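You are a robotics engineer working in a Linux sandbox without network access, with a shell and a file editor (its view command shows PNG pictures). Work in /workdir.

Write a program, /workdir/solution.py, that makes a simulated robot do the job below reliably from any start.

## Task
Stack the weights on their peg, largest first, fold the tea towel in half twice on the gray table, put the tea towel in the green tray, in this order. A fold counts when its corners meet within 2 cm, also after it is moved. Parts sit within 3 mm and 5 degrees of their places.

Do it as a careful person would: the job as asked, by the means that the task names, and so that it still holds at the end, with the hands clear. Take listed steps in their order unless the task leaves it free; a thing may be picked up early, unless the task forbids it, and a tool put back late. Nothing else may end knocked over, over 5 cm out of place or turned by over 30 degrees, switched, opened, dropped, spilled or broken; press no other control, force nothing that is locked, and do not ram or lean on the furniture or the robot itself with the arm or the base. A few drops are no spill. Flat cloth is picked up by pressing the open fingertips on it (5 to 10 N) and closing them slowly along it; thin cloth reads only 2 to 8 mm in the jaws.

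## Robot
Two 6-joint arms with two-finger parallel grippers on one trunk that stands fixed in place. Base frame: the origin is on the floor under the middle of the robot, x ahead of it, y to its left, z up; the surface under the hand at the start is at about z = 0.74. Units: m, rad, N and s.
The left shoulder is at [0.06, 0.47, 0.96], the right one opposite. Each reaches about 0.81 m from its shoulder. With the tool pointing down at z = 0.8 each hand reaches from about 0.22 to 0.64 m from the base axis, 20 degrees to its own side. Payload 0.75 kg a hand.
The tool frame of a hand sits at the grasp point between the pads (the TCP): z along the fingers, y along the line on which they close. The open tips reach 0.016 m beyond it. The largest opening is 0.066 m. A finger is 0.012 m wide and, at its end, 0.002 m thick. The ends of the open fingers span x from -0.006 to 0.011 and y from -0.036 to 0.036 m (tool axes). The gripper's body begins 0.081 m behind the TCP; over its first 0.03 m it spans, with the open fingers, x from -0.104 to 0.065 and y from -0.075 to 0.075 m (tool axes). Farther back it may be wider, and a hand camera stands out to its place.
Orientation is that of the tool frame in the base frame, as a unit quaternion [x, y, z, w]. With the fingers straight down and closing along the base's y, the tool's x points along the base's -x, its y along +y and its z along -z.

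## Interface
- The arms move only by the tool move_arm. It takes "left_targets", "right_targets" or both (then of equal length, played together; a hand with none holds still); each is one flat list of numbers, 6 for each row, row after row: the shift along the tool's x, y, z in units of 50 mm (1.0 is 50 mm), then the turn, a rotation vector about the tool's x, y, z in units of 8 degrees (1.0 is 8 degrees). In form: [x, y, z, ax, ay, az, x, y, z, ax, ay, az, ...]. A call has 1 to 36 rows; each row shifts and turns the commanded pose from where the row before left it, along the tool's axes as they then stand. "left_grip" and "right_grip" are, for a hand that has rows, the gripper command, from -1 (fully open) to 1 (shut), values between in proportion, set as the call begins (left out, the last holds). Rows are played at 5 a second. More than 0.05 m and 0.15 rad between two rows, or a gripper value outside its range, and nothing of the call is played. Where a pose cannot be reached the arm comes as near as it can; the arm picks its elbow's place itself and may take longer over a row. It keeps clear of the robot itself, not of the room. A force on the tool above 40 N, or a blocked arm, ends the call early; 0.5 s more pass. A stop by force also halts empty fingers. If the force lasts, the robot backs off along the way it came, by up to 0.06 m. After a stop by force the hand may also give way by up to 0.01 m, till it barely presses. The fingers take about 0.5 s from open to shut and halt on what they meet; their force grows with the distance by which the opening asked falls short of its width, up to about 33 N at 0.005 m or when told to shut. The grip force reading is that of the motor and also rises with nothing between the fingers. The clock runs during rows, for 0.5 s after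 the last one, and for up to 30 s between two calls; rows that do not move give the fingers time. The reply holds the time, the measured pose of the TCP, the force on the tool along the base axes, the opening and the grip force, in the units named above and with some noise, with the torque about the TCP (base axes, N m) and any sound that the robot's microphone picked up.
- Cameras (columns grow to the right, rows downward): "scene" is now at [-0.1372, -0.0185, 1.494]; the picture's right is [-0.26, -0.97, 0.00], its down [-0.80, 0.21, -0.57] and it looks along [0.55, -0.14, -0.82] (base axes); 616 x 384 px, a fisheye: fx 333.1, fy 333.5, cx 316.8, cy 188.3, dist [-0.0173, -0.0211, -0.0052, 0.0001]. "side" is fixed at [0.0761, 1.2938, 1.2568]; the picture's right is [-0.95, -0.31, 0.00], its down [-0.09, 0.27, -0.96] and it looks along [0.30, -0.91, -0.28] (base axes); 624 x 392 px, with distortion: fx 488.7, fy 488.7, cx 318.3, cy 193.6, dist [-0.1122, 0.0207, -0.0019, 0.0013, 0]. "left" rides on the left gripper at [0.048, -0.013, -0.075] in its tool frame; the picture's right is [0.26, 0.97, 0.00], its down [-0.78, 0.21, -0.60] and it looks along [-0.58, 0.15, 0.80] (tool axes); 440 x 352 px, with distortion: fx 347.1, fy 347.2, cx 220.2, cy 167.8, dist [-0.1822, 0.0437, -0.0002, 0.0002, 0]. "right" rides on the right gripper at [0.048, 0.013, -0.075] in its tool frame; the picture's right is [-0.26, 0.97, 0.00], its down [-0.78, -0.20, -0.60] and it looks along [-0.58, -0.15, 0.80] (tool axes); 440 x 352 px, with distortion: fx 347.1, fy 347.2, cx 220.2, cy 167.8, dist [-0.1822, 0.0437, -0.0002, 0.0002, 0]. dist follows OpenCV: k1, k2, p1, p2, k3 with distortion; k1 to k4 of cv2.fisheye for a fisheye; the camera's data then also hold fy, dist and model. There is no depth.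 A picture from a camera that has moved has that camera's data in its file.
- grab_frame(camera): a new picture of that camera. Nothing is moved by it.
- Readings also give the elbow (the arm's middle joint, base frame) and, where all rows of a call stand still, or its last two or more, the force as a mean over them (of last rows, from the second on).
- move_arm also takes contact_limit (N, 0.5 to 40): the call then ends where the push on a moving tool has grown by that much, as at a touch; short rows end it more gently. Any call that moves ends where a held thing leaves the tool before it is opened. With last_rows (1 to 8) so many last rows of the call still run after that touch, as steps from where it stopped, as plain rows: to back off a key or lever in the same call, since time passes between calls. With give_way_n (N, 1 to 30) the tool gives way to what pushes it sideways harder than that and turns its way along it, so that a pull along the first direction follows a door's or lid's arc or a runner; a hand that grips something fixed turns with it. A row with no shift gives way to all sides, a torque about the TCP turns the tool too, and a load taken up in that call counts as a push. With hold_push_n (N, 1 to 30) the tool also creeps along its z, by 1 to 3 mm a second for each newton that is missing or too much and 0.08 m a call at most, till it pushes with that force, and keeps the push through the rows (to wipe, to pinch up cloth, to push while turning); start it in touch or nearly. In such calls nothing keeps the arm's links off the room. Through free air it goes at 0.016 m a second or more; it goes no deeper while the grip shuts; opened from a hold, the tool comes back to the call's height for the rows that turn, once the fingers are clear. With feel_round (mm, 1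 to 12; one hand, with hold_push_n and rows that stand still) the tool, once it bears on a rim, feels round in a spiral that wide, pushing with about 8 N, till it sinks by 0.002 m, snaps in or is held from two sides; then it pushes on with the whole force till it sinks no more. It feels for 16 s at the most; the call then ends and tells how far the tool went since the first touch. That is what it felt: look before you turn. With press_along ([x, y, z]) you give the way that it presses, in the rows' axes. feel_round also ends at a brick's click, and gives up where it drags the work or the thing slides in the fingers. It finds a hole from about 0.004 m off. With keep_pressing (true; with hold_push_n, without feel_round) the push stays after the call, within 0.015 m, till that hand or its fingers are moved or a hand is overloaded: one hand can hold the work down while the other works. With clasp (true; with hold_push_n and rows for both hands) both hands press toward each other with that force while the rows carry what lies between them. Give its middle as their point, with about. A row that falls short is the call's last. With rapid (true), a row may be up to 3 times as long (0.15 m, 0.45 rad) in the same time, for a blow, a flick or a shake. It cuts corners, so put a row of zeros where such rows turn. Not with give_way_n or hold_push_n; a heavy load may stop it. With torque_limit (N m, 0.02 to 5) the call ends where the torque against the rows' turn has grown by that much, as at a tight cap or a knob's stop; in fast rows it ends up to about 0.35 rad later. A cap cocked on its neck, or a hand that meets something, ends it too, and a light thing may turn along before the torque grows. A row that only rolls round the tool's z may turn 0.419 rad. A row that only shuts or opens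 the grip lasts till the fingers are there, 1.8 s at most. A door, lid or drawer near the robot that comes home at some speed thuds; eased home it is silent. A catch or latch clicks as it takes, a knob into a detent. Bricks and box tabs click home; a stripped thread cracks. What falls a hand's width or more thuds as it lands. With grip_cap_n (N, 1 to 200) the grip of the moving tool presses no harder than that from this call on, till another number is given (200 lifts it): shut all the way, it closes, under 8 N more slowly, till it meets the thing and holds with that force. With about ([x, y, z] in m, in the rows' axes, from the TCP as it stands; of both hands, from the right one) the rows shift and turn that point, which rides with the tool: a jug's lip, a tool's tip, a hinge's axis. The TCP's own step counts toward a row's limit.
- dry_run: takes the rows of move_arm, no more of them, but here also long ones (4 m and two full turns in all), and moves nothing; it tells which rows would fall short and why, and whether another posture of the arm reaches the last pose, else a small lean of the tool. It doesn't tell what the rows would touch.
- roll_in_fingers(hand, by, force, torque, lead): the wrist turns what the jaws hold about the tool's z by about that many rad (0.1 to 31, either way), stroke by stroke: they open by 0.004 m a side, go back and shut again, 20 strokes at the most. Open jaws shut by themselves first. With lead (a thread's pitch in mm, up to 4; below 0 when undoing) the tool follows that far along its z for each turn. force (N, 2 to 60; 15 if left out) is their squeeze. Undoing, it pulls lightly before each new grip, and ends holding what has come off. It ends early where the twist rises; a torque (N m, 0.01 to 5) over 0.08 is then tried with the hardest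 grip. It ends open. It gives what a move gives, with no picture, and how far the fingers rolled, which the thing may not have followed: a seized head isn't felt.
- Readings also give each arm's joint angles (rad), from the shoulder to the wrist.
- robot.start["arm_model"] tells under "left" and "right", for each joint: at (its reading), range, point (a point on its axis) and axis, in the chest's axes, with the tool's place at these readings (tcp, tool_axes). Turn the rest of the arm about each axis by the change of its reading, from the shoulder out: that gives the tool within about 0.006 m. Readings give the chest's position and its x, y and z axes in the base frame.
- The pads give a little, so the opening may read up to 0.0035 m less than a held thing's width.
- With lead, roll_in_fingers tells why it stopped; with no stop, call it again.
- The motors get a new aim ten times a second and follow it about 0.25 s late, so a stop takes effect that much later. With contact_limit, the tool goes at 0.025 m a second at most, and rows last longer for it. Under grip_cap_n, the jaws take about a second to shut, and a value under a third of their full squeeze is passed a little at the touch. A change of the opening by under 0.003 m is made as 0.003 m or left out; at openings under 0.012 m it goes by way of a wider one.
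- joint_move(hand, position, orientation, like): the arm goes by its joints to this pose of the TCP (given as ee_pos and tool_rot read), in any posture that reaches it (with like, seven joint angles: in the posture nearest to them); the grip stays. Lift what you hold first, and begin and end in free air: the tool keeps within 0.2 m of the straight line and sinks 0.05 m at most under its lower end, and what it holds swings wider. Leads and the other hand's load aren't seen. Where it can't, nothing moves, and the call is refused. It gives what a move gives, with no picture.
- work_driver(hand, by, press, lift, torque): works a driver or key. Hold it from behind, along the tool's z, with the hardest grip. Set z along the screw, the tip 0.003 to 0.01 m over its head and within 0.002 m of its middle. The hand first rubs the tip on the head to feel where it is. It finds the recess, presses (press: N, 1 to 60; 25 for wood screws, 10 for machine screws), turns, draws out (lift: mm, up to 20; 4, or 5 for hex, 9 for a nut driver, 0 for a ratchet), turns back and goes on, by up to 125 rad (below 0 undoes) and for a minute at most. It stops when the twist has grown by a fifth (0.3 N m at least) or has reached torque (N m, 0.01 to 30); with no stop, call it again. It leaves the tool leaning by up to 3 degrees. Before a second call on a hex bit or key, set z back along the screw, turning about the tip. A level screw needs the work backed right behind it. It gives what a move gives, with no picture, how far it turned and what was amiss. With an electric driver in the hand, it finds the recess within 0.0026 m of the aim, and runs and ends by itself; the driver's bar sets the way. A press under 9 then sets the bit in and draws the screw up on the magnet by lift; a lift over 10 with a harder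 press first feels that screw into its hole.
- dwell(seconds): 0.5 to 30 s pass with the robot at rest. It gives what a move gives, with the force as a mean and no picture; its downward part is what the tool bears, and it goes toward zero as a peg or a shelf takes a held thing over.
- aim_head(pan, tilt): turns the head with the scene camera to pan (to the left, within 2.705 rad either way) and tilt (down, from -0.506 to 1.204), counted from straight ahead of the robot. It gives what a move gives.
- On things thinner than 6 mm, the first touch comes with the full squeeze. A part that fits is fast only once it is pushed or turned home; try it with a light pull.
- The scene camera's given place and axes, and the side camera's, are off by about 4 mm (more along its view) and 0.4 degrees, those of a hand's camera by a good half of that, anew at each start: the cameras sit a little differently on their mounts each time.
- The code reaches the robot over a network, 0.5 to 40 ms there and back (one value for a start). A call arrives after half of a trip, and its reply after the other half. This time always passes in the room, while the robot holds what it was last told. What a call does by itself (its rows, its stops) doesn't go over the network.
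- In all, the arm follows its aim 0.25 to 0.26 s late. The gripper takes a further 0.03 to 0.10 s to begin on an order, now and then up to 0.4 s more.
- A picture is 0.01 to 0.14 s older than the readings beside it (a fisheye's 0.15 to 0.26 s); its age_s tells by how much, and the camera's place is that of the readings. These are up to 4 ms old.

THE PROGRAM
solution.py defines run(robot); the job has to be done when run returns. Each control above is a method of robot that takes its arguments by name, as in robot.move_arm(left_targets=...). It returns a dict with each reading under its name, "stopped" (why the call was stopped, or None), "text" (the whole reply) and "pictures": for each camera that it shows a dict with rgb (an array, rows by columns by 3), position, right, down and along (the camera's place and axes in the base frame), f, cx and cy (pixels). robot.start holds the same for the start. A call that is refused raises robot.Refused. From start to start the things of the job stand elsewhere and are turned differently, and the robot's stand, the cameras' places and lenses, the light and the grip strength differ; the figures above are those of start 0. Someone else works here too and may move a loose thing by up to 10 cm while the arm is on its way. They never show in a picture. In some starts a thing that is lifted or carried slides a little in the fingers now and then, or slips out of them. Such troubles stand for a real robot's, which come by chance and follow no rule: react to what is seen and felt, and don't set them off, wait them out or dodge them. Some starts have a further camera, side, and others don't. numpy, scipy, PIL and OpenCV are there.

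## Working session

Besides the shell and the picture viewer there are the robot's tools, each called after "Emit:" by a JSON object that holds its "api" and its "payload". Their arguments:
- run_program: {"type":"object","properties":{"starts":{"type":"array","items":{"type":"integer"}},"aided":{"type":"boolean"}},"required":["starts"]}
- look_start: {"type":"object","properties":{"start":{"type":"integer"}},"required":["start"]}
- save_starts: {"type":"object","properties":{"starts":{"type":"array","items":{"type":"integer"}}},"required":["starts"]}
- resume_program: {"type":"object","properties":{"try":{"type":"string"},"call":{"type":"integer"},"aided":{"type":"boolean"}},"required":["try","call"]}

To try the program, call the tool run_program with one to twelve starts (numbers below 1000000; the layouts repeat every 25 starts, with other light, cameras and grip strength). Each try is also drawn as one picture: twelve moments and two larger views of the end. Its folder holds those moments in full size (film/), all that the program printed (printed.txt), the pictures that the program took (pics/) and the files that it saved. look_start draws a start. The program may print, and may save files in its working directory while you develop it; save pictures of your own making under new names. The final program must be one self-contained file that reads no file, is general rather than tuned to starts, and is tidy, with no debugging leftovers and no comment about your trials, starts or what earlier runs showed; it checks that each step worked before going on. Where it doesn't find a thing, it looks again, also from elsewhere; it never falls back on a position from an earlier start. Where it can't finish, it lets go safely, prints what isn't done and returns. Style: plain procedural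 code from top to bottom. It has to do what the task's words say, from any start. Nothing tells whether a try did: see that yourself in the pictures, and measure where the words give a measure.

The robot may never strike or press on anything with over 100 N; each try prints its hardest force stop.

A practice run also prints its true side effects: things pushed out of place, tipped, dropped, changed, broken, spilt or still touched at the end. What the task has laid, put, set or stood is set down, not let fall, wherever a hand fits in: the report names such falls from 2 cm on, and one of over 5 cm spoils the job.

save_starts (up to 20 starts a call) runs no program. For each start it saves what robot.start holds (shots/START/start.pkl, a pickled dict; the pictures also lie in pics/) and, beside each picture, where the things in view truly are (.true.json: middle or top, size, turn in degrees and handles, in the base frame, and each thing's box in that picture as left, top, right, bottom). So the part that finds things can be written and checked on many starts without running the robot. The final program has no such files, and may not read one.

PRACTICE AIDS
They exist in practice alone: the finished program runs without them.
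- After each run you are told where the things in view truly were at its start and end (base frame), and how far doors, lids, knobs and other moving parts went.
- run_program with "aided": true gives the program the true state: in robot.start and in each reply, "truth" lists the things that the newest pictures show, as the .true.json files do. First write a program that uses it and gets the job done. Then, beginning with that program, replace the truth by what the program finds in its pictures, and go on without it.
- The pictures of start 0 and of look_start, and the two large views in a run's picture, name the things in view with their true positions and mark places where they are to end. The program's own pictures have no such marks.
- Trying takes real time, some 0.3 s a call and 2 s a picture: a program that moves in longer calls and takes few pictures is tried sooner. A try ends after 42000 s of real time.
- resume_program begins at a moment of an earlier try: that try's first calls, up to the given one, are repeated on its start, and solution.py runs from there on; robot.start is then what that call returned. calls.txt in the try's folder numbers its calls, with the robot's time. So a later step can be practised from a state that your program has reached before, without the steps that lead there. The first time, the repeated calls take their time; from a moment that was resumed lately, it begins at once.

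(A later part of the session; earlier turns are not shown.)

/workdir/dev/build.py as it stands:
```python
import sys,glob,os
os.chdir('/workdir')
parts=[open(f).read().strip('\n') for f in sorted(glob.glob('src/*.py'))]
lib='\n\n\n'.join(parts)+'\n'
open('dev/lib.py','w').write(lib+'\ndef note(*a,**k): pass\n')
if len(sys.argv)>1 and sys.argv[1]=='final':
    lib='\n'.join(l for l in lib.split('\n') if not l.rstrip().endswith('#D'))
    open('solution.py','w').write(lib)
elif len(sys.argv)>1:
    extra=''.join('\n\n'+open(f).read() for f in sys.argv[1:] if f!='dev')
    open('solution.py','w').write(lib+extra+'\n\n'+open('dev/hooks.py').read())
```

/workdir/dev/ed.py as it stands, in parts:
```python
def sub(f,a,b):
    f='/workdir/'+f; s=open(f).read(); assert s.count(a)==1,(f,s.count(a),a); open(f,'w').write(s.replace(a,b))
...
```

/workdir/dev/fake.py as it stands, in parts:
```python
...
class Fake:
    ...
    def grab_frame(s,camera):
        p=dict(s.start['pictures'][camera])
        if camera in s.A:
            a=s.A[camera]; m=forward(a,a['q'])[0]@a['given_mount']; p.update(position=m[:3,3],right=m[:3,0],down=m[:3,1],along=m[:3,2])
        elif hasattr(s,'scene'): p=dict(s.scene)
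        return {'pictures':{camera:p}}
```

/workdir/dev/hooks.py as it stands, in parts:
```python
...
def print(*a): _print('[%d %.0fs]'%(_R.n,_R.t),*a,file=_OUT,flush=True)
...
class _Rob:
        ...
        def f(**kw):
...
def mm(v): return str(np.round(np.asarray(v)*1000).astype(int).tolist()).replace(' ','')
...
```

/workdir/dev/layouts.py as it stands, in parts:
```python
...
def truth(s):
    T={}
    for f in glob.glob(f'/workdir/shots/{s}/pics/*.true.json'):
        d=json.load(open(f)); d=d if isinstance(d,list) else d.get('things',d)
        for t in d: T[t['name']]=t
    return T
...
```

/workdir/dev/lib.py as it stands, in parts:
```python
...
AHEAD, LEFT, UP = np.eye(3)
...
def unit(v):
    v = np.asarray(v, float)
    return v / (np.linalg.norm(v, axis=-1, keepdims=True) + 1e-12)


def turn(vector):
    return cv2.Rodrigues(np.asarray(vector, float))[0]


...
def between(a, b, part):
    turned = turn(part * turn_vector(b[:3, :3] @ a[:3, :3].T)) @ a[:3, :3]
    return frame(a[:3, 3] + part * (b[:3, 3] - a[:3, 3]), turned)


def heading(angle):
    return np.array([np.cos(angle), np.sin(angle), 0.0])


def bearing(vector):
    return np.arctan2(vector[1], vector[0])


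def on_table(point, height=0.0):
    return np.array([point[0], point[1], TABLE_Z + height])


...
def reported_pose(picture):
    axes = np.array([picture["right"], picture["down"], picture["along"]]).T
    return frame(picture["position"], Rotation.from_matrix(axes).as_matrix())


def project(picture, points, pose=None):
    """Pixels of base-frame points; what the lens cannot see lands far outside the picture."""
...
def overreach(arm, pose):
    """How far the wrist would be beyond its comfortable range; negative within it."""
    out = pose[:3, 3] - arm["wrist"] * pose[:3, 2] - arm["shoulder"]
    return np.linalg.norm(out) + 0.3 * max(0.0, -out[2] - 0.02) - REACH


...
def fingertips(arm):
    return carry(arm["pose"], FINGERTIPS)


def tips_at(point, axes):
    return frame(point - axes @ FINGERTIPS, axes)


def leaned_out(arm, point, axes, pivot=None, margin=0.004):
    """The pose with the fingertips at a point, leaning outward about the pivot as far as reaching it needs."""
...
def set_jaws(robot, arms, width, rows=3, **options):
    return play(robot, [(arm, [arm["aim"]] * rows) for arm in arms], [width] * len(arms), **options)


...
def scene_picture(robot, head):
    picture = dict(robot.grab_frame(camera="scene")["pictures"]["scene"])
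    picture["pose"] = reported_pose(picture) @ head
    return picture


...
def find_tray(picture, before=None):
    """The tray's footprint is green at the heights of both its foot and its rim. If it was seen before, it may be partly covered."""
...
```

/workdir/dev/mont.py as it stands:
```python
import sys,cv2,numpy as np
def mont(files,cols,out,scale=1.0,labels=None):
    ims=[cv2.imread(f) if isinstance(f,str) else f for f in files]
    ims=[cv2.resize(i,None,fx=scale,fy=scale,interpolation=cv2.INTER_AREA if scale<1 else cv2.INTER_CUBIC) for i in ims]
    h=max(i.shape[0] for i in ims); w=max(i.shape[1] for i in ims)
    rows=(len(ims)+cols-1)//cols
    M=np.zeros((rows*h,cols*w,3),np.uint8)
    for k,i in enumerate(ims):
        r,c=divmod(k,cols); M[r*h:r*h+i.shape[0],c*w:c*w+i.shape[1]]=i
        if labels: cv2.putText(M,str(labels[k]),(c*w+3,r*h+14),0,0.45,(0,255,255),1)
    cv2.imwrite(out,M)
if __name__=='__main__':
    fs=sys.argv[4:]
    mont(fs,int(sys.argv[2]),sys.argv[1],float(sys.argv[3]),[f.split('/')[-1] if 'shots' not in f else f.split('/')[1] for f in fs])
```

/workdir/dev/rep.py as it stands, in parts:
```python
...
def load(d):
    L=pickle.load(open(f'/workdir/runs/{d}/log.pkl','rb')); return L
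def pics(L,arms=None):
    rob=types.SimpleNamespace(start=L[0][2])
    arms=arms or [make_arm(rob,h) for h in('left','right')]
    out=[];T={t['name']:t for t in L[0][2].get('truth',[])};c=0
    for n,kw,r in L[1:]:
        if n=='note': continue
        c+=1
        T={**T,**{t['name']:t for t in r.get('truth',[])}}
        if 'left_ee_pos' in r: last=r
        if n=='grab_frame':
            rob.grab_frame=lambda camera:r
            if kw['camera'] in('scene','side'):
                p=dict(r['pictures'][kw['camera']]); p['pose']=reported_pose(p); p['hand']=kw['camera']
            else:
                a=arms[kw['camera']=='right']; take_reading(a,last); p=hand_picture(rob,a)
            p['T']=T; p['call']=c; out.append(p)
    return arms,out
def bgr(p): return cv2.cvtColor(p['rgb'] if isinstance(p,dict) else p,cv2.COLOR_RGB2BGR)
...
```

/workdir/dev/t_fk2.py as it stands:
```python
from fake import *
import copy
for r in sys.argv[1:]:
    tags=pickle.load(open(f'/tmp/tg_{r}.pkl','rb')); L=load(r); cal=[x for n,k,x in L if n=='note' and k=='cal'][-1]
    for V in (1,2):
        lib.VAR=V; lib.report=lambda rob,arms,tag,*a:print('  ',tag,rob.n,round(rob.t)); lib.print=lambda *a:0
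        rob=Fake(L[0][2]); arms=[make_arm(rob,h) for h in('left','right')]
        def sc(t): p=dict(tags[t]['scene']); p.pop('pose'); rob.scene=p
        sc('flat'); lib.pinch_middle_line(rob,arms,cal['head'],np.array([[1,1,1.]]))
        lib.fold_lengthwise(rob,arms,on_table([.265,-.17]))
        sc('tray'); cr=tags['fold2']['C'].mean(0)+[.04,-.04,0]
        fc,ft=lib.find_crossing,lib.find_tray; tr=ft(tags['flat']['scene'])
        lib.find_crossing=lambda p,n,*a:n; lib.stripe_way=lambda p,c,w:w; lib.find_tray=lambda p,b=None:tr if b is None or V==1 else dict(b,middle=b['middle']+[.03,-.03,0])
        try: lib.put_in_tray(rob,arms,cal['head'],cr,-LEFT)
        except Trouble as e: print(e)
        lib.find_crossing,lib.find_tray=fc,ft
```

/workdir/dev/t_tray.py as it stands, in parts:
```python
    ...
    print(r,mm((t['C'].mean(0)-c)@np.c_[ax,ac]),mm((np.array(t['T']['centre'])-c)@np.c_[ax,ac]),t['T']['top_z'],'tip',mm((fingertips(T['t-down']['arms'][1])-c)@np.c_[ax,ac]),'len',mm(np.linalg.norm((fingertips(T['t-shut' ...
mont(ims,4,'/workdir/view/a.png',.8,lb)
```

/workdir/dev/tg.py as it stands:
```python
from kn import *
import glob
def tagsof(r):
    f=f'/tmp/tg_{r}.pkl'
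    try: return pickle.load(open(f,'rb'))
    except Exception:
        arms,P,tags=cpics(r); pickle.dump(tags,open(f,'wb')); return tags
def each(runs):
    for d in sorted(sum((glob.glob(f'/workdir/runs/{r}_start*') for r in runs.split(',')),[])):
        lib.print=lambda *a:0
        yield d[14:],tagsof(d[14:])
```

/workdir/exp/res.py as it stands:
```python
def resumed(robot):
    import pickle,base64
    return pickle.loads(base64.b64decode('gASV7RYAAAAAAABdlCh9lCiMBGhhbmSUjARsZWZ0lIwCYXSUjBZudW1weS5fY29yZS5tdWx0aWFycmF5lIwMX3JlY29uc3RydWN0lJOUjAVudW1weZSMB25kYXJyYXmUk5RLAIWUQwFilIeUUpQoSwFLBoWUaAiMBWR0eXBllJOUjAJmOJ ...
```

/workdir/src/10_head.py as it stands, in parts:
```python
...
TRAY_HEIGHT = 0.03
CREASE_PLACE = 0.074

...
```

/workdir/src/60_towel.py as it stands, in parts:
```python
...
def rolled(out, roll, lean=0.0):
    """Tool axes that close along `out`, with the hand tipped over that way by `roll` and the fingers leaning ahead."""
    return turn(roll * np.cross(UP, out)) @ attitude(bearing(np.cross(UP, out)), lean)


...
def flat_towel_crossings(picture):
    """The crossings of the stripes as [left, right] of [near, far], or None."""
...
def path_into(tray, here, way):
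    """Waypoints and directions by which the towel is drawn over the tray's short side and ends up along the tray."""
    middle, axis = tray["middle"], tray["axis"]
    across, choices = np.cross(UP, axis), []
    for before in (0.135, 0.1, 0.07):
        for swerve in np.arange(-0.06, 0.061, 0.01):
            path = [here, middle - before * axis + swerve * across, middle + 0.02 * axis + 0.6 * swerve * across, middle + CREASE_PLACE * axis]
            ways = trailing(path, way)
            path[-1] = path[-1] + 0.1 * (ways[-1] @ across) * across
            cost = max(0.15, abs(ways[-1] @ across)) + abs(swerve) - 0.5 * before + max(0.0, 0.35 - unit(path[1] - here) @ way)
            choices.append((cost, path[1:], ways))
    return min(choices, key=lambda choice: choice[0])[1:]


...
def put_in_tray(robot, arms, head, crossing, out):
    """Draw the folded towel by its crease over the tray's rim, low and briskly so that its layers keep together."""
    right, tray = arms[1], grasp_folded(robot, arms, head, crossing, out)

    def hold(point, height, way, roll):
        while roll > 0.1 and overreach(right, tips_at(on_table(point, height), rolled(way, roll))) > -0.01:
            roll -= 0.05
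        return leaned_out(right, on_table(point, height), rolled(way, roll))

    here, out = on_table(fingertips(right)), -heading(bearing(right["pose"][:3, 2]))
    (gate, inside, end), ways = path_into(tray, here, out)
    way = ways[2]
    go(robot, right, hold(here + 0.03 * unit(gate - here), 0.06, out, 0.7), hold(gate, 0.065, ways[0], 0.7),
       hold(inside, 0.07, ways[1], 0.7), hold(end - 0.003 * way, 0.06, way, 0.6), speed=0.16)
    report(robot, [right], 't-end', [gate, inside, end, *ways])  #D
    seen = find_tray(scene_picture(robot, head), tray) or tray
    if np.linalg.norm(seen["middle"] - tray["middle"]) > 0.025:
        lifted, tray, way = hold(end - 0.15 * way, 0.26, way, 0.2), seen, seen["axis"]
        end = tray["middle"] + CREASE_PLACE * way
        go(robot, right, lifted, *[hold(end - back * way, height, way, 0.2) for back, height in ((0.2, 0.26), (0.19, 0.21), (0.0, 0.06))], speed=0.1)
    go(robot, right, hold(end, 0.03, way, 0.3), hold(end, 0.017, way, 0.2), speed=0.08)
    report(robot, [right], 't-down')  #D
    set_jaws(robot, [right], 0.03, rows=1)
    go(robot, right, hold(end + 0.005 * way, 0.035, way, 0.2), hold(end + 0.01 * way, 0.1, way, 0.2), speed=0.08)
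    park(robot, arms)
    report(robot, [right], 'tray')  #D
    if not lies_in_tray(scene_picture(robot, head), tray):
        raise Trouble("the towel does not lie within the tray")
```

```bash
cd /workdir/dev && python3 mkresume.py 037_start84 315 && cd .. && cat > exp/t1.py <<'EOF'
TURN,SPEED=-0.2,0.16
_path_into=path_into; _go=go
def path_into(tray,here,way):
    return _path_into(dict(tray,axis=turn(TURN*UP)@tray['axis']),here,way)
def go(robot,arm,*p,**k):
    if k.get('speed')==0.16: k['speed']=SPEED
    _go(robot,arm,*p,**k)
def grasp_folded(robot,arms,head,*a):
    p=scene_picture(robot,head); t=find_tray(p); return find_tray(p,t)
def run(robot):
    arms,head,W=resumed(robot)
    put_in_tray(robot,arms,head,None,None)
    T=robot.truth['tea towel']; C=np.array(T['own_corners']); c=np.array(T['centre'])
    y=unit((C.mean(0)-c)*[1,1,0]); y=turn(-.62*UP)@y; x=np.cross(y,UP); _print('RES',mm(((C-C[0])@np.c_[x,y])[[3,1,2]]),mm(np.linalg.norm(C[:,None]-C,axis=2).max()),np.degrees(bearing(x)).round())
EOF
python3 dev/build.py exp/res.py exp/t1.py
```

```text
(no output)
```

Emit:
{"api": "resume_program", "payload": {"try": "037_start84", "call": 315, "aided": true}}

```text
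start 84: the program ran to its end; ended at 408 s after 14 calls; force stops 0; side effects: none; picture: runs/039_start84/film.png
truly, at the start (base frame, m): peg stand middle [0.317, 0.406, 0.795], turned -172.0 degrees; blue pattern weight middle [0.456, 0.31, 0.756], turned -177.0 degrees; orange pattern weight middle [0.614, 0.393, 0.753], turned 12.0 degrees; purple pattern weight middle [0.338, 0.278, 0.756], turned -174.0 degrees; yellow pattern weight middle [0.613, 0.316, 0.753], turned -90.0 degrees; red pattern weight middle [0.427, 0.252, 0.756], turned -97.0 degrees; tea towel middle [0.479, -0.013, 0.741], its own corners [[0.314, 0.214, 0.741], [0.323, -0.229, 0.741], [0.638, -0.233, 0.742], [0.63, 0.209, 0.741]], 100% lying open; gray table top [0.632, -0.18, 0.74], turned 90.0 degrees; linen tray top [0.591, -0.407, 0.744], turned -66.0 degrees; weights board middle [0.452, 0.345, 0.744], turned 90.0 degrees
truly, at the end (base frame, m): peg stand middle [0.317, 0.405, 0.795], turned -172.0 degrees; blue pattern weight middle [0.317, 0.405, 0.768], turned -127.0 degrees; orange pattern weight middle [0.317, 0.406, 0.782], turned -17.0 degrees; purple pattern weight middle [0.316, 0.406, 0.796], turned -110.0 degrees; yellow pattern weight middle [0.316, 0.406, 0.81], turned -150.0 degrees; red pattern weight middle [0.316, 0.405, 0.824], turned -80.0 degrees; tea towel middle [0.61, -0.421, 0.749], its own corners [[0.504, -0.343, 0.745], [0.502, -0.353, 0.748], [0.495, -0.345, 0.75], [0.509, -0.36, 0.745]], 27% lying open; gray table top [0.632, -0.18, 0.74], turned 90.0 degrees; linen tray top [0.591, -0.407, 0.744], turned -66.0 degrees; weights board middle [0.452, 0.345, 0.744], turned 90.0 degrees
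RES [[-1,-18],[-5,-9],[-9,1]] 21 21.0
```

```bash
cd /workdir && sed -i 's/^TURN,SPEED=.*/TURN,SPEED=-0.1,0.1/' exp/t1.py && python3 dev/build.py exp/res.py exp/t1.py
```

```text
(no output)
```

Emit:
{"api": "resume_program", "payload": {"try": "037_start84", "call": 315, "aided": true}}

```text
start 84: the program ran to its end; ended at 409 s after 14 calls; force stops 0; side effects: none; picture: runs/040_start84/film.png
truly, at the start (base frame, m): peg stand middle [0.317, 0.406, 0.795], turned -172.0 degrees; blue pattern weight middle [0.456, 0.31, 0.756], turned -177.0 degrees; orange pattern weight middle [0.614, 0.393, 0.753], turned 12.0 degrees; purple pattern weight middle [0.338, 0.278, 0.756], turned -174.0 degrees; yellow pattern weight middle [0.613, 0.316, 0.753], turned -90.0 degrees; red pattern weight middle [0.427, 0.252, 0.756], turned -97.0 degrees; tea towel middle [0.479, -0.013, 0.741], its own corners [[0.314, 0.214, 0.741], [0.323, -0.229, 0.741], [0.638, -0.233, 0.742], [0.63, 0.209, 0.741]], 100% lying open; gray table top [0.632, -0.18, 0.74], turned 90.0 degrees; linen tray top [0.591, -0.407, 0.744], turned -66.0 degrees; weights board middle [0.452, 0.345, 0.744], turned 90.0 degrees
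truly, at the end (base frame, m): peg stand middle [0.317, 0.405, 0.795], turned -172.0 degrees; blue pattern weight middle [0.317, 0.405, 0.768], turned -127.0 degrees; orange pattern weight middle [0.317, 0.406, 0.782], turned -17.0 degrees; purple pattern weight middle [0.316, 0.406, 0.796], turned -110.0 degrees; yellow pattern weight middle [0.316, 0.406, 0.81], turned -150.0 degrees; red pattern weight middle [0.316, 0.405, 0.824], turned -80.0 degrees; tea towel middle [0.612, -0.421, 0.749], its own corners [[0.497, -0.357, 0.745], [0.498, -0.366, 0.748], [0.489, -0.361, 0.751], [0.505, -0.373, 0.745]], 27% lying open; gray table top [0.632, -0.18, 0.74], turned 90.0 degrees; linen tray top [0.591, -0.407, 0.744], turned -66.0 degrees; weights board middle [0.452, 0.345, 0.744], turned 90.0 degrees
RES [[0,-18],[-3,-8],[-9,0]] 21 28.0
```

```bash
cd /workdir && cat > exp/t1.py <<'EOF'
_go=go
def rel(robot):
    robot.grab_frame(camera='scene')
    T=robot.truth['tea towel']; C=np.array(T['own_corners']); c=np.array(T['centre'])
    y=unit((C.mean(0)-c)*[1,1,0]); y=turn(-.62*UP)@y; x=np.cross(y,UP); _print('RES',robot.n,mm(((C-C[0])@np.c_[x,y])[[3,1,2]]),mm(np.linalg.norm(C[:,None]-C,axis=2).max()),np.degrees(bearing(x)).round(),mm(C[3,2]-.74))
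def go(robot,arm,*p,**k):
    if k.get('speed')==0.16:
        rel(robot)
        for pose,n in zip(p,(1,2,3,2)):
            a=arm['pose']
            for i in range(n):
                _go(robot,arm,between(a,pose,(i+1)/n),rest=0,**k); rel(robot)
    else: _go(robot,arm,*p,**k)
def grasp_folded(robot,arms,head,*a):
    p=scene_picture(robot,head); t=find_tray(p); return find_tray(p,t)
def run(robot):
    arms,head,W=resumed(robot)
    put_in_tray(robot,arms,head,None,None); rel(robot)
EOF
python3 dev/build.py exp/res.py exp/t1.py
```

```text
(no output)
```

Emit:
{"api": "resume_program", "payload": {"try": "037_start84", "call": 315, "aided": true}}

```text
start 84: the program ran to its end; ended at 415 s after 31 calls; force stops 0; side effects: none; picture: runs/041_start84/film.png
truly, at the start (base frame, m): peg stand middle [0.317, 0.406, 0.795], turned -172.0 degrees; blue pattern weight middle [0.456, 0.31, 0.756], turned -177.0 degrees; orange pattern weight middle [0.614, 0.393, 0.753], turned 12.0 degrees; purple pattern weight middle [0.338, 0.278, 0.756], turned -174.0 degrees; yellow pattern weight middle [0.613, 0.316, 0.753], turned -90.0 degrees; red pattern weight middle [0.427, 0.252, 0.756], turned -97.0 degrees; tea towel middle [0.479, -0.013, 0.741], its own corners [[0.314, 0.214, 0.741], [0.323, -0.229, 0.741], [0.638, -0.233, 0.742], [0.63, 0.209, 0.741]], 100% lying open; gray table top [0.632, -0.18, 0.74], turned 90.0 degrees; linen tray top [0.591, -0.407, 0.744], turned -66.0 degrees; weights board middle [0.452, 0.345, 0.744], turned 90.0 degrees
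truly, at the end (base frame, m): peg stand middle [0.317, 0.405, 0.795], turned -172.0 degrees; blue pattern weight middle [0.317, 0.405, 0.768], turned -127.0 degrees; orange pattern weight middle [0.317, 0.406, 0.782], turned -17.0 degrees; purple pattern weight middle [0.316, 0.406, 0.796], turned -110.0 degrees; yellow pattern weight middle [0.316, 0.406, 0.81], turned -150.0 degrees; red pattern weight middle [0.316, 0.405, 0.824], turned -80.0 degrees; tea towel middle [0.612, -0.422, 0.749], its own corners [[0.494, -0.362, 0.745], [0.495, -0.371, 0.749], [0.486, -0.367, 0.751], [0.503, -0.377, 0.745]], 27% lying open; gray table top [0.632, -0.18, 0.74], turned 90.0 degrees; linen tray top [0.591, -0.407, 0.744], turned -66.0 degrees; weights board middle [0.452, 0.345, 0.744], turned 90.0 degrees
RES 2 [[-1,-14],[-1,-9],[-6,-1]] 15 1.0 1
RES 4 [[-1,-13],[-1,-9],[-6,0]] 15 9.0 1
RES 6 [[-1,-13],[-2,-9],[-6,-1]] 15 31.0 1
RES 8 [[-1,-14],[-2,-9],[-7,0]] 16 45.0 1
RES 10 [[-1,-15],[-2,-10],[-7,1]] 18 41.0 1
RES 12 [[-2,-22],[-3,-7],[-9,0]] 24 38.0 2
RES 14 [[-2,-17],[-4,-8],[-9,0]] 20 34.0 5
RES 16 [[-1,-17],[-4,-8],[-9,0]] 20 33.0 5
RES 18 [[-1,-17],[-4,-8],[-9,0]] 20 32.0 5
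RES 31 [[0,-17],[-4,-8],[-9,0]] 21 30.0 5
```

```bash
cd /workdir/dev && cat > t_y.py <<'EOF'
from rep import *
L=load(sys.argv[1]); C=[x for x in L[1:] if x[0]!='note']; ims=[];lb=[]
for n,(name,kw,r) in enumerate(C,1):
    if name=='grab_frame' and kw['camera']=='scene' and n in map(int,sys.argv[2].split(',')):
        p=dict(r['pictures']['scene']); p['pose']=reported_pose(p); T=[t for t in r['truth'] if t['name']=='tea towel'][0]
        u=project(p,np.array(T['centre'])); im=cv2.getRectSubPix(bgr(p),(110,90),tuple(map(float,u))); ims.append(cv2.resize(im,None,fx=3,fy=3,interpolation=cv2.INTER_CUBIC)); lb.append(str(n))
mont(ims,3,'/workdir/view/a.png',1,lb)
EOF
python3 t_y.py 041_start84 2,6,8,10,12,14,16,18,31
```

```text
(no output)
```

View /workdir/view/a.png

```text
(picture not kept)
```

```bash
cd /workdir && cat > exp/t1.py <<'EOF'
H=(0.06,0.055,0.035,0.035); ROLL=0.7
def rel(robot):
    robot.grab_frame(camera='scene')
    T=robot.truth['tea towel']; C=np.array(T['own_corners']); c=np.array(T['centre'])
    y=unit((C.mean(0)-c)*[1,1,0]); y=turn(-.62*UP)@y; x=np.cross(y,UP); _print('RES',robot.n,mm(((C-C[0])@np.c_[x,y])[[3,1,2]]),mm(np.linalg.norm(C[:,None]-C,axis=2).max()),np.degrees(bearing(x)).round(),mm(C[3,2]-.74),T['top_z'])
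def run(robot):
    arms,head,W=resumed(robot); right=arms[1]
    p=scene_picture(robot,head); tray=find_tray(p,find_tray(p))
    def hold(point, height, way, roll):
        while roll > 0.1 and overreach(right, tips_at(on_table(point, height), rolled(way, roll))) > -0.01:
            roll -= 0.05
        return leaned_out(right, on_table(point, height), rolled(way, roll))
    here, out = on_table(fingertips(right)), -heading(bearing(right["pose"][:3, 2]))
    (gate, inside, end), ways = path_into(tray, here, out)
    way = ways[2]
    P=[hold(here + 0.03 * unit(gate - here), H[0], out, ROLL), hold(gate, H[1], ways[0], ROLL), hold(inside, H[2], ways[1], ROLL), hold(end - 0.003 * way, H[3], way, 0.6)]
    go(robot, right, *P, speed=0.16); _print([mm(p[2,:3]) for p in P])
    go(robot, right, hold(end, 0.03, way, 0.3), hold(end, 0.017, way, 0.2), speed=0.08)
    set_jaws(robot, [right], 0.03, rows=1)
    go(robot, right, hold(end + 0.005 * way, 0.035, way, 0.2), hold(end + 0.01 * way, 0.1, way, 0.2), speed=0.08)
    rel(robot)
EOF
python3 dev/build.py exp/res.py exp/t1.py
```

```text
(no output)
```

Emit:
{"api": "resume_program", "payload": {"try": "037_start84", "call": 315, "aided": true}}

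```text
start 84: the program ran to its end; ended at 404 s after 6 calls; force stops 0; side effects: none; picture: runs/042_start84/film.png
truly, at the start (base frame, m): peg stand middle [0.317, 0.406, 0.795], turned -172.0 degrees; blue pattern weight middle [0.456, 0.31, 0.756], turned -177.0 degrees; orange pattern weight middle [0.614, 0.393, 0.753], turned 12.0 degrees; purple pattern weight middle [0.338, 0.278, 0.756], turned -174.0 degrees; yellow pattern weight middle [0.613, 0.316, 0.753], turned -90.0 degrees; red pattern weight middle [0.427, 0.252, 0.756], turned -97.0 degrees; tea towel middle [0.479, -0.013, 0.741], its own corners [[0.314, 0.214, 0.741], [0.323, -0.229, 0.741], [0.638, -0.233, 0.742], [0.63, 0.209, 0.741]], 100% lying open; gray table top [0.632, -0.18, 0.74], turned 90.0 degrees; linen tray top [0.591, -0.407, 0.744], turned -66.0 degrees; weights board middle [0.452, 0.345, 0.744], turned 90.0 degrees
truly, at the end (base frame, m): peg stand middle [0.317, 0.405, 0.795], turned -172.0 degrees; blue pattern weight middle [0.317, 0.405, 0.768], turned -127.0 degrees; orange pattern weight middle [0.317, 0.406, 0.782], turned -17.0 degrees; purple pattern weight middle [0.316, 0.406, 0.796], turned -110.0 degrees; yellow pattern weight middle [0.316, 0.406, 0.81], turned -150.0 degrees; red pattern weight middle [0.316, 0.405, 0.824], turned -80.0 degrees; tea towel middle [0.611, -0.413, 0.749], its own corners [[0.495, -0.349, 0.745], [0.496, -0.358, 0.749], [0.487, -0.353, 0.751], [0.503, -0.364, 0.745]], 27% lying open; gray table top [0.632, -0.18, 0.74], turned 90.0 degrees; linen tray top [0.591, -0.407, 0.744], turned -66.0 degrees; green tray middle [0.591, -0.407, 0.755], turned -66.0 degrees; weights board middle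 [0.452, 0.345, 0.744], turned 90.0 degrees
['[0,644,-765]', '[0,389,-921]', '[0,149,-989]', '[-52,19,-998]']
RES 6 [[0,-17],[-3,-8],[-9,0]] 20 28.0 5 0.772
```

```bash
cd /workdir && python3 - <<'EOF'
s=open('exp/t1.py').read()
a=s.index("        while roll > 0.1"); b=s.index("    here, out")
s=s[:a]+"        return leaned_out(right, on_table(point, height), rolled(way, roll), rolled(way, roll)[:, 1], 0.01)\n"+s[b:]
s=s.replace("H=(0.06,0.055,0.035,0.035); ROLL=0.7","H=(0.06,0.06,0.05,0.045); ROLL=0.8").replace("way, 0.6)]","way, 0.7)]").replace("way, 0.3), hold(end, 0.017, way, 0.2)","way, 0.55), hold(end, 0.017, way, 0.5)").replace("0.035, way, 0.2), hold(end + 0.01 * way, 0.1, way, 0.2)","0.035, way, 0.3), hold(end + 0.01 * way, 0.1, way, 0.2)")
open('exp/t1.py','w').write(s)
EOF
python3 dev/build.py exp/res.py exp/t1.py
```

```text
(no output)
```

Emit:
{"api": "resume_program", "payload": {"try": "037_start84", "call": 315, "aided": true}}

```text
start 84: the program ran to its end; ended at 404 s after 6 calls; force stops 0; side effects: none; picture: runs/043_start84/film.png
truly, at the start (base frame, m): peg stand middle [0.317, 0.406, 0.795], turned -172.0 degrees; blue pattern weight middle [0.456, 0.31, 0.756], turned -177.0 degrees; orange pattern weight middle [0.614, 0.393, 0.753], turned 12.0 degrees; purple pattern weight middle [0.338, 0.278, 0.756], turned -174.0 degrees; yellow pattern weight middle [0.613, 0.316, 0.753], turned -90.0 degrees; red pattern weight middle [0.427, 0.252, 0.756], turned -97.0 degrees; tea towel middle [0.479, -0.013, 0.741], its own corners [[0.314, 0.214, 0.741], [0.323, -0.229, 0.741], [0.638, -0.233, 0.742], [0.63, 0.209, 0.741]], 100% lying open; gray table top [0.632, -0.18, 0.74], turned 90.0 degrees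; linen tray top [0.591, -0.407, 0.744], turned -66.0 degrees; weights board middle [0.452, 0.345, 0.744], turned 90.0 degrees
truly, at the end (base frame, m): peg stand middle [0.317, 0.405, 0.795], turned -172.0 degrees; blue pattern weight middle [0.317, 0.405, 0.768], turned -127.0 degrees; orange pattern weight middle [0.317, 0.406, 0.782], turned -17.0 degrees; purple pattern weight middle [0.316, 0.406, 0.796], turned -110.0 degrees; yellow pattern weight middle [0.316, 0.406, 0.81], turned -150.0 degrees; red pattern weight middle [0.316, 0.405, 0.824], turned -80.0 degrees; tea towel middle [0.624, -0.4, 0.749], its own corners [[0.53, -0.308, 0.745], [0.528, -0.317, 0.748], [0.52, -0.312, 0.75], [0.531, -0.324, 0.745]], 26% lying open; gray table top [0.632, -0.18, 0.74], turned 90.0 degrees; linen tray top [0.592, -0.408, 0.744], turned -66.0 degrees; green tray middle [0.592, -0.408, 0.755], turned -66.0 degrees; weights board middle [0.452, 0.345, 0.744], turned 90.0 degrees
['[0,717,-697]', '[-193,717,-670]', '[-297,717,-630]', '[-406,644,-648]']
RES 6 [[-3,-16],[-4,-8],[-11,-2]] 17 13.0 5 0.776
```

```bash
cd /workdir; cd dev && cat > t_x.py <<'EOF'
from tg import *
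import re
def rel(t):
    C=t['C']; c=np.array(t['T']['centre']); y=unit((C.mean(0)-c)*[1,1,0]); y=turn(-.62*UP)@y; x=np.cross(y,UP); return ((C-C[0])@np.c_[x,y])[[3,1,2]],np.degrees(bearing(x))
rows=[]
for r,T in each('033,037'):
    if 'tray' not in T: continue
    tr=T['tray']['scene']['T']['linen tray']; c=np.array(tr.get('centre',tr.get('top'))); ang=tr.get('yaw',tr.get('turn',0))
    a=T['t-end']['arms'][1]; roll=np.arcsin(abs(a['pose'][2,1]))
    (A,y0),(B,y1)=rel(T['fold2']),rel(T['tray'])
    p=T['flat']['scene']; g=flat_towel_crossings(p).mean((0,1))-T['flat']['C'].mean(0); f=find_tray(p); f2=find_tray(T['t-shut']['scene'],f)
    rows.append((roll,f"{r[:3]}:{r[9:]} L{int(r[9:])%25:2d} roll {roll:.2f} w {T['t-shut']['arms'][1]['width']*1000:.1f} tray {ang+90:4.0f} yaw {y1:3.0f} d {mm(B-A):30s} gauge {mm(g[:2])} trayerr {mm((f['middle']-c-g)[:2])} {mm((f2['middle']-c-g)[:2])} {np.degrees(bearing(f2['axis']))-ang:.0f} top {T['fold2']['T']['top_z']}"))
for _,s in sorted(rows): print(s)
EOF
python3 t_x.py
```

```text
033:58 L 8 roll 0.03 w 5.5 tray   22 yaw  35 d [[-2,-4],[-2,1],[-4,-1]]       gauge [2,0] trayerr [2,-3] [2,-2] -1 top 0.768
033:55 L 5 roll 0.03 w 6.9 tray    6 yaw  16 d [[1,-4],[-3,1],[-5,-6]]        gauge [9,-1] trayerr [2,-1] [1,-2] 0 top 0.77
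037:84 L 9 roll 0.03 w 2.9 tray   24 yaw  30 d [[0,-5],[-4,0],[-2,1]]         gauge [0,-3] trayerr [11,1] [12,1] 0 top 0.769
037:52 L 2 roll 0.06 w 6.3 tray   -9 yaw  -2 d [[0,-3],[-6,-2],[-10,-7]]      gauge [-4,0] trayerr [1,1] [1,1] 0 top 0.769
033:48 L23 roll 0.25 w 7.0 tray   25 yaw  31 d [[-2,-6],[-5,0],[-7,-2]]       gauge [-2,0] trayerr [4,1] [3,1] -1 top 0.772
033:99 L24 roll 0.31 w 7.2 tray    0 yaw  13 d [[-2,-2],[-4,-1],[-12,-13]]    gauge [1,-3] trayerr [2,-2] [4,-1] 0 top 0.77
037:54 L 4 roll 0.40 w 6.2 tray    7 yaw  15 d [[-1,-3],[-5,-3],[-7,-9]]      gauge [2,-1] trayerr [1,3] [3,3] -1 top 0.768
033:53 L 3 roll 0.40 w 5.9 tray   12 yaw  26 d [[1,-1],[-3,-1],[-8,-6]]       gauge [-2,1] trayerr [-1,2] [-4,1] 0 top 0.77
033:62 L12 roll 0.50 w 7.0 tray  -13 yaw   7 d [[0,-3],[-3,0],[-4,-2]]        gauge [-1,-1] trayerr [-1,3] [-2,4] -2 top 0.772
033:41 L16 roll 0.51 w 6.8 tray   -3 yaw   4 d [[0,-2],[-2,0],[-5,-4]]        gauge [3,0] trayerr [-2,3] [-4,3] 0 top 0.769
033:63 L13 roll 0.60 w 5.9 tray   23 yaw  24 d [[-3,-4],[-4,0],[-5,-3]]       gauge [0,-2] trayerr [-1,1] [-2,1] 1 top 0.769
037:69 L19 roll 0.60 w 6.9 tray   -2 yaw  10 d [[1,-1],[-3,-1],[-8,-11]]      gauge [3,-3] trayerr [2,4] [0,3] 2 top 0.785
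037:68 L18 roll 0.61 w 6.8 tray    4 yaw  16 d [[0,-1],[-2,-2],[-8,-11]]      gauge [-2,-3] trayerr [0,0] [1,-1] 2 top 0.769
037:56 L 6 roll 0.61 w 6.0 tray  -18 yaw   0 d [[0,-3],[-3,-1],[-6,-9]]       gauge [4,-2] trayerr [8,3] [8,3] 0 top 0.769
037:72 L22 roll 0.61 w 6.5 tray  -16 yaw  -5 d [[-1,-2],[-3,-1],[-8,-8]]      gauge [-3,-3] trayerr [1,0] [2,1] 1 top 0.769
037:71 L21 roll 0.61 w 7.1 tray   -3 yaw  11 d [[-1,-2],[-4,-2],[-10,-13]]    gauge [0,-5] trayerr [7,-2] [7,-3] 3 top 0.78
033:57 L 7 roll 0.61 w 3.1 tray  -19 yaw  -6 d [[-1,-2],[-6,-1],[-9,-5]]      gauge [3,-1] trayerr [4,4] [4,5] 1 top 0.768
033:70 L20 roll 0.61 w 6.8 tray   -6 yaw   8 d [[0,-3],[-2,0],[-4,-2]]        gauge [1,-1] trayerr [-1,0] [-3,0] -0 top 0.771
033:51 L 1 roll 0.61 w 3.0 tray   -7 yaw   4 d [[2,0],[-2,0],[-4,-4]]         gauge [3,-2] trayerr [-2,2] [-3,2] 1 top 0.783
033:61 L11 roll 0.62 w 2.9 tray   16 yaw  18 d [[-2,-3],[-3,2],[-6,-8]]       gauge [-3,-2] trayerr [4,1] [7,3] 2 top 0.77
037:90 L15 roll 0.63 w 3.2 tray  -12 yaw  -5 d [[0,0],[-5,-2],[-10,-9]]       gauge [0,-3] trayerr [3,0] [2,0] 0 top 0.768
```

```bash
cd /workdir && cat > /tmp/e1.py <<'EOF'
import sys; sys.path.insert(0,'/workdir/dev')
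from ed import *
f='src/60_towel.py'
sub(f,'''        while roll > 0.1 and overreach(right, tips_at(on_table(point, height), rolled(way, roll))) > -0.01:
            roll -= 0.05
        return leaned_out(right, on_table(point, height), rolled(way, roll))
''','''        for give in np.arange(0, CREASE_TILT + roll, 0.03):
            axes = turn(min(give, CREASE_TILT) * way) @ rolled(way, min(roll, roll + CREASE_TILT - give))
            if overreach(right, tips_at(on_table(point, height), axes)) < -0.01:
                break
        return leaned_out(right, on_table(point, height), axes)
''')
sub(f,'''            path[-1] = path[-1] + 0.1 * (ways[-1] @ across) * across
''','''            path[-1] = path[-1] + CREASE_PLACE * (ways[-1] @ across + CREASE_STEER / 2) * across
''')
sub(f,'''            choices.append((cost, path[1:], ways))
''','''            choices.append((cost, path[1:], [ways[0], *(turn(CREASE_STEER * UP) @ way for way in ways[1:])]))
''')
sub(f,'"""Waypoints and directions by which','"""Waypoints and the hand\'s directions by which')
sub(f,"hold(inside, 0.07, ways[1], 0.7), hold(end - 0.003 * way, 0.06, way, 0.6)","hold(inside, 0.06, ways[1], 0.7), hold(end - 0.003 * way, 0.05, way, 0.65)")
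sub('src/10_head.py','CREASE_PLACE = 0.074','CREASE_PLACE, CREASE_TILT, CREASE_STEER = 0.072, 0.33, -0.17')
EOF
python3 /tmp/e1.py && cat > exp/t1.py <<'EOF'
def grasp_folded(robot,arms,head,*a):
    p=scene_picture(robot,head); t=find_tray(p); return find_tray(p,t)
def run(robot):
    arms,head,W=resumed(robot)
    put_in_tray(robot,arms,head,None,None)
    T=robot.truth['tea towel']; C=np.array(T['own_corners']); c=np.array(T['centre'])
    y=unit((C.mean(0)-c)*[1,1,0]); y=turn(-.62*UP)@y; x=np.cross(y,UP); _print('RES',mm(((C-C[0])@np.c_[x,y])[[3,1,2]]),mm(np.linalg.norm(C[:,None]-C,axis=2).max()),np.degrees(bearing(x)).round(),T['top_z'])
EOF
python3 dev/build.py exp/res.py exp/t1.py
```

```text
(no output)
```

Emit:
{"api": "resume_program", "payload": {"try": "037_start84", "call": 315, "aided": true}}

```text
start 84: the program ran to its end; ended at 408 s after 14 calls; force stops 0; side effects: none; picture: runs/044_start84/film.png
truly, at the start (base frame, m): peg stand middle [0.317, 0.406, 0.795], turned -172.0 degrees; blue pattern weight middle [0.456, 0.31, 0.756], turned -177.0 degrees; orange pattern weight middle [0.614, 0.393, 0.753], turned 12.0 degrees; purple pattern weight middle [0.338, 0.278, 0.756], turned -174.0 degrees; yellow pattern weight middle [0.613, 0.316, 0.753], turned -90.0 degrees; red pattern weight middle [0.427, 0.252, 0.756], turned -97.0 degrees; tea towel middle [0.479, -0.013, 0.741], its own corners [[0.314, 0.214, 0.741], [0.323, -0.229, 0.741], [0.638, -0.233, 0.742], [0.63, 0.209, 0.741]], 100% lying open; gray table top [0.632, -0.18, 0.74], turned 90.0 degrees; linen tray top [0.591, -0.407, 0.744], turned -66.0 degrees; weights board middle [0.452, 0.345, 0.744], turned 90.0 degrees
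truly, at the end (base frame, m): peg stand middle [0.317, 0.405, 0.795], turned -172.0 degrees; blue pattern weight middle [0.317, 0.405, 0.768], turned -127.0 degrees; orange pattern weight middle [0.317, 0.406, 0.782], turned -17.0 degrees; purple pattern weight middle [0.316, 0.406, 0.796], turned -110.0 degrees; yellow pattern weight middle [0.316, 0.406, 0.81], turned -150.0 degrees; red pattern weight middle [0.316, 0.405, 0.824], turned -80.0 degrees; tea towel middle [0.613, -0.407, 0.749], its own corners [[0.512, -0.323, 0.745], [0.51, -0.333, 0.748], [0.501, -0.329, 0.75], [0.516, -0.339, 0.745]], 27% lying open; gray table top [0.632, -0.18, 0.74], turned 90.0 degrees; linen tray top [0.591, -0.407, 0.744], turned -66.0 degrees; weights board middle [0.452, 0.345, 0.744], turned 90.0 degrees
RES [[-1,-16],[-5,-9],[-12,-2]] 19 18.0 0.773
```

```bash
cd /workdir && python3 dev/build.py dev && cd dev && python3 t_fk2.py 037_start52 2>&1 | tail -3
```

```text
   t-down 34 70
   tray 37 76
the towel does not lie within the tray
```

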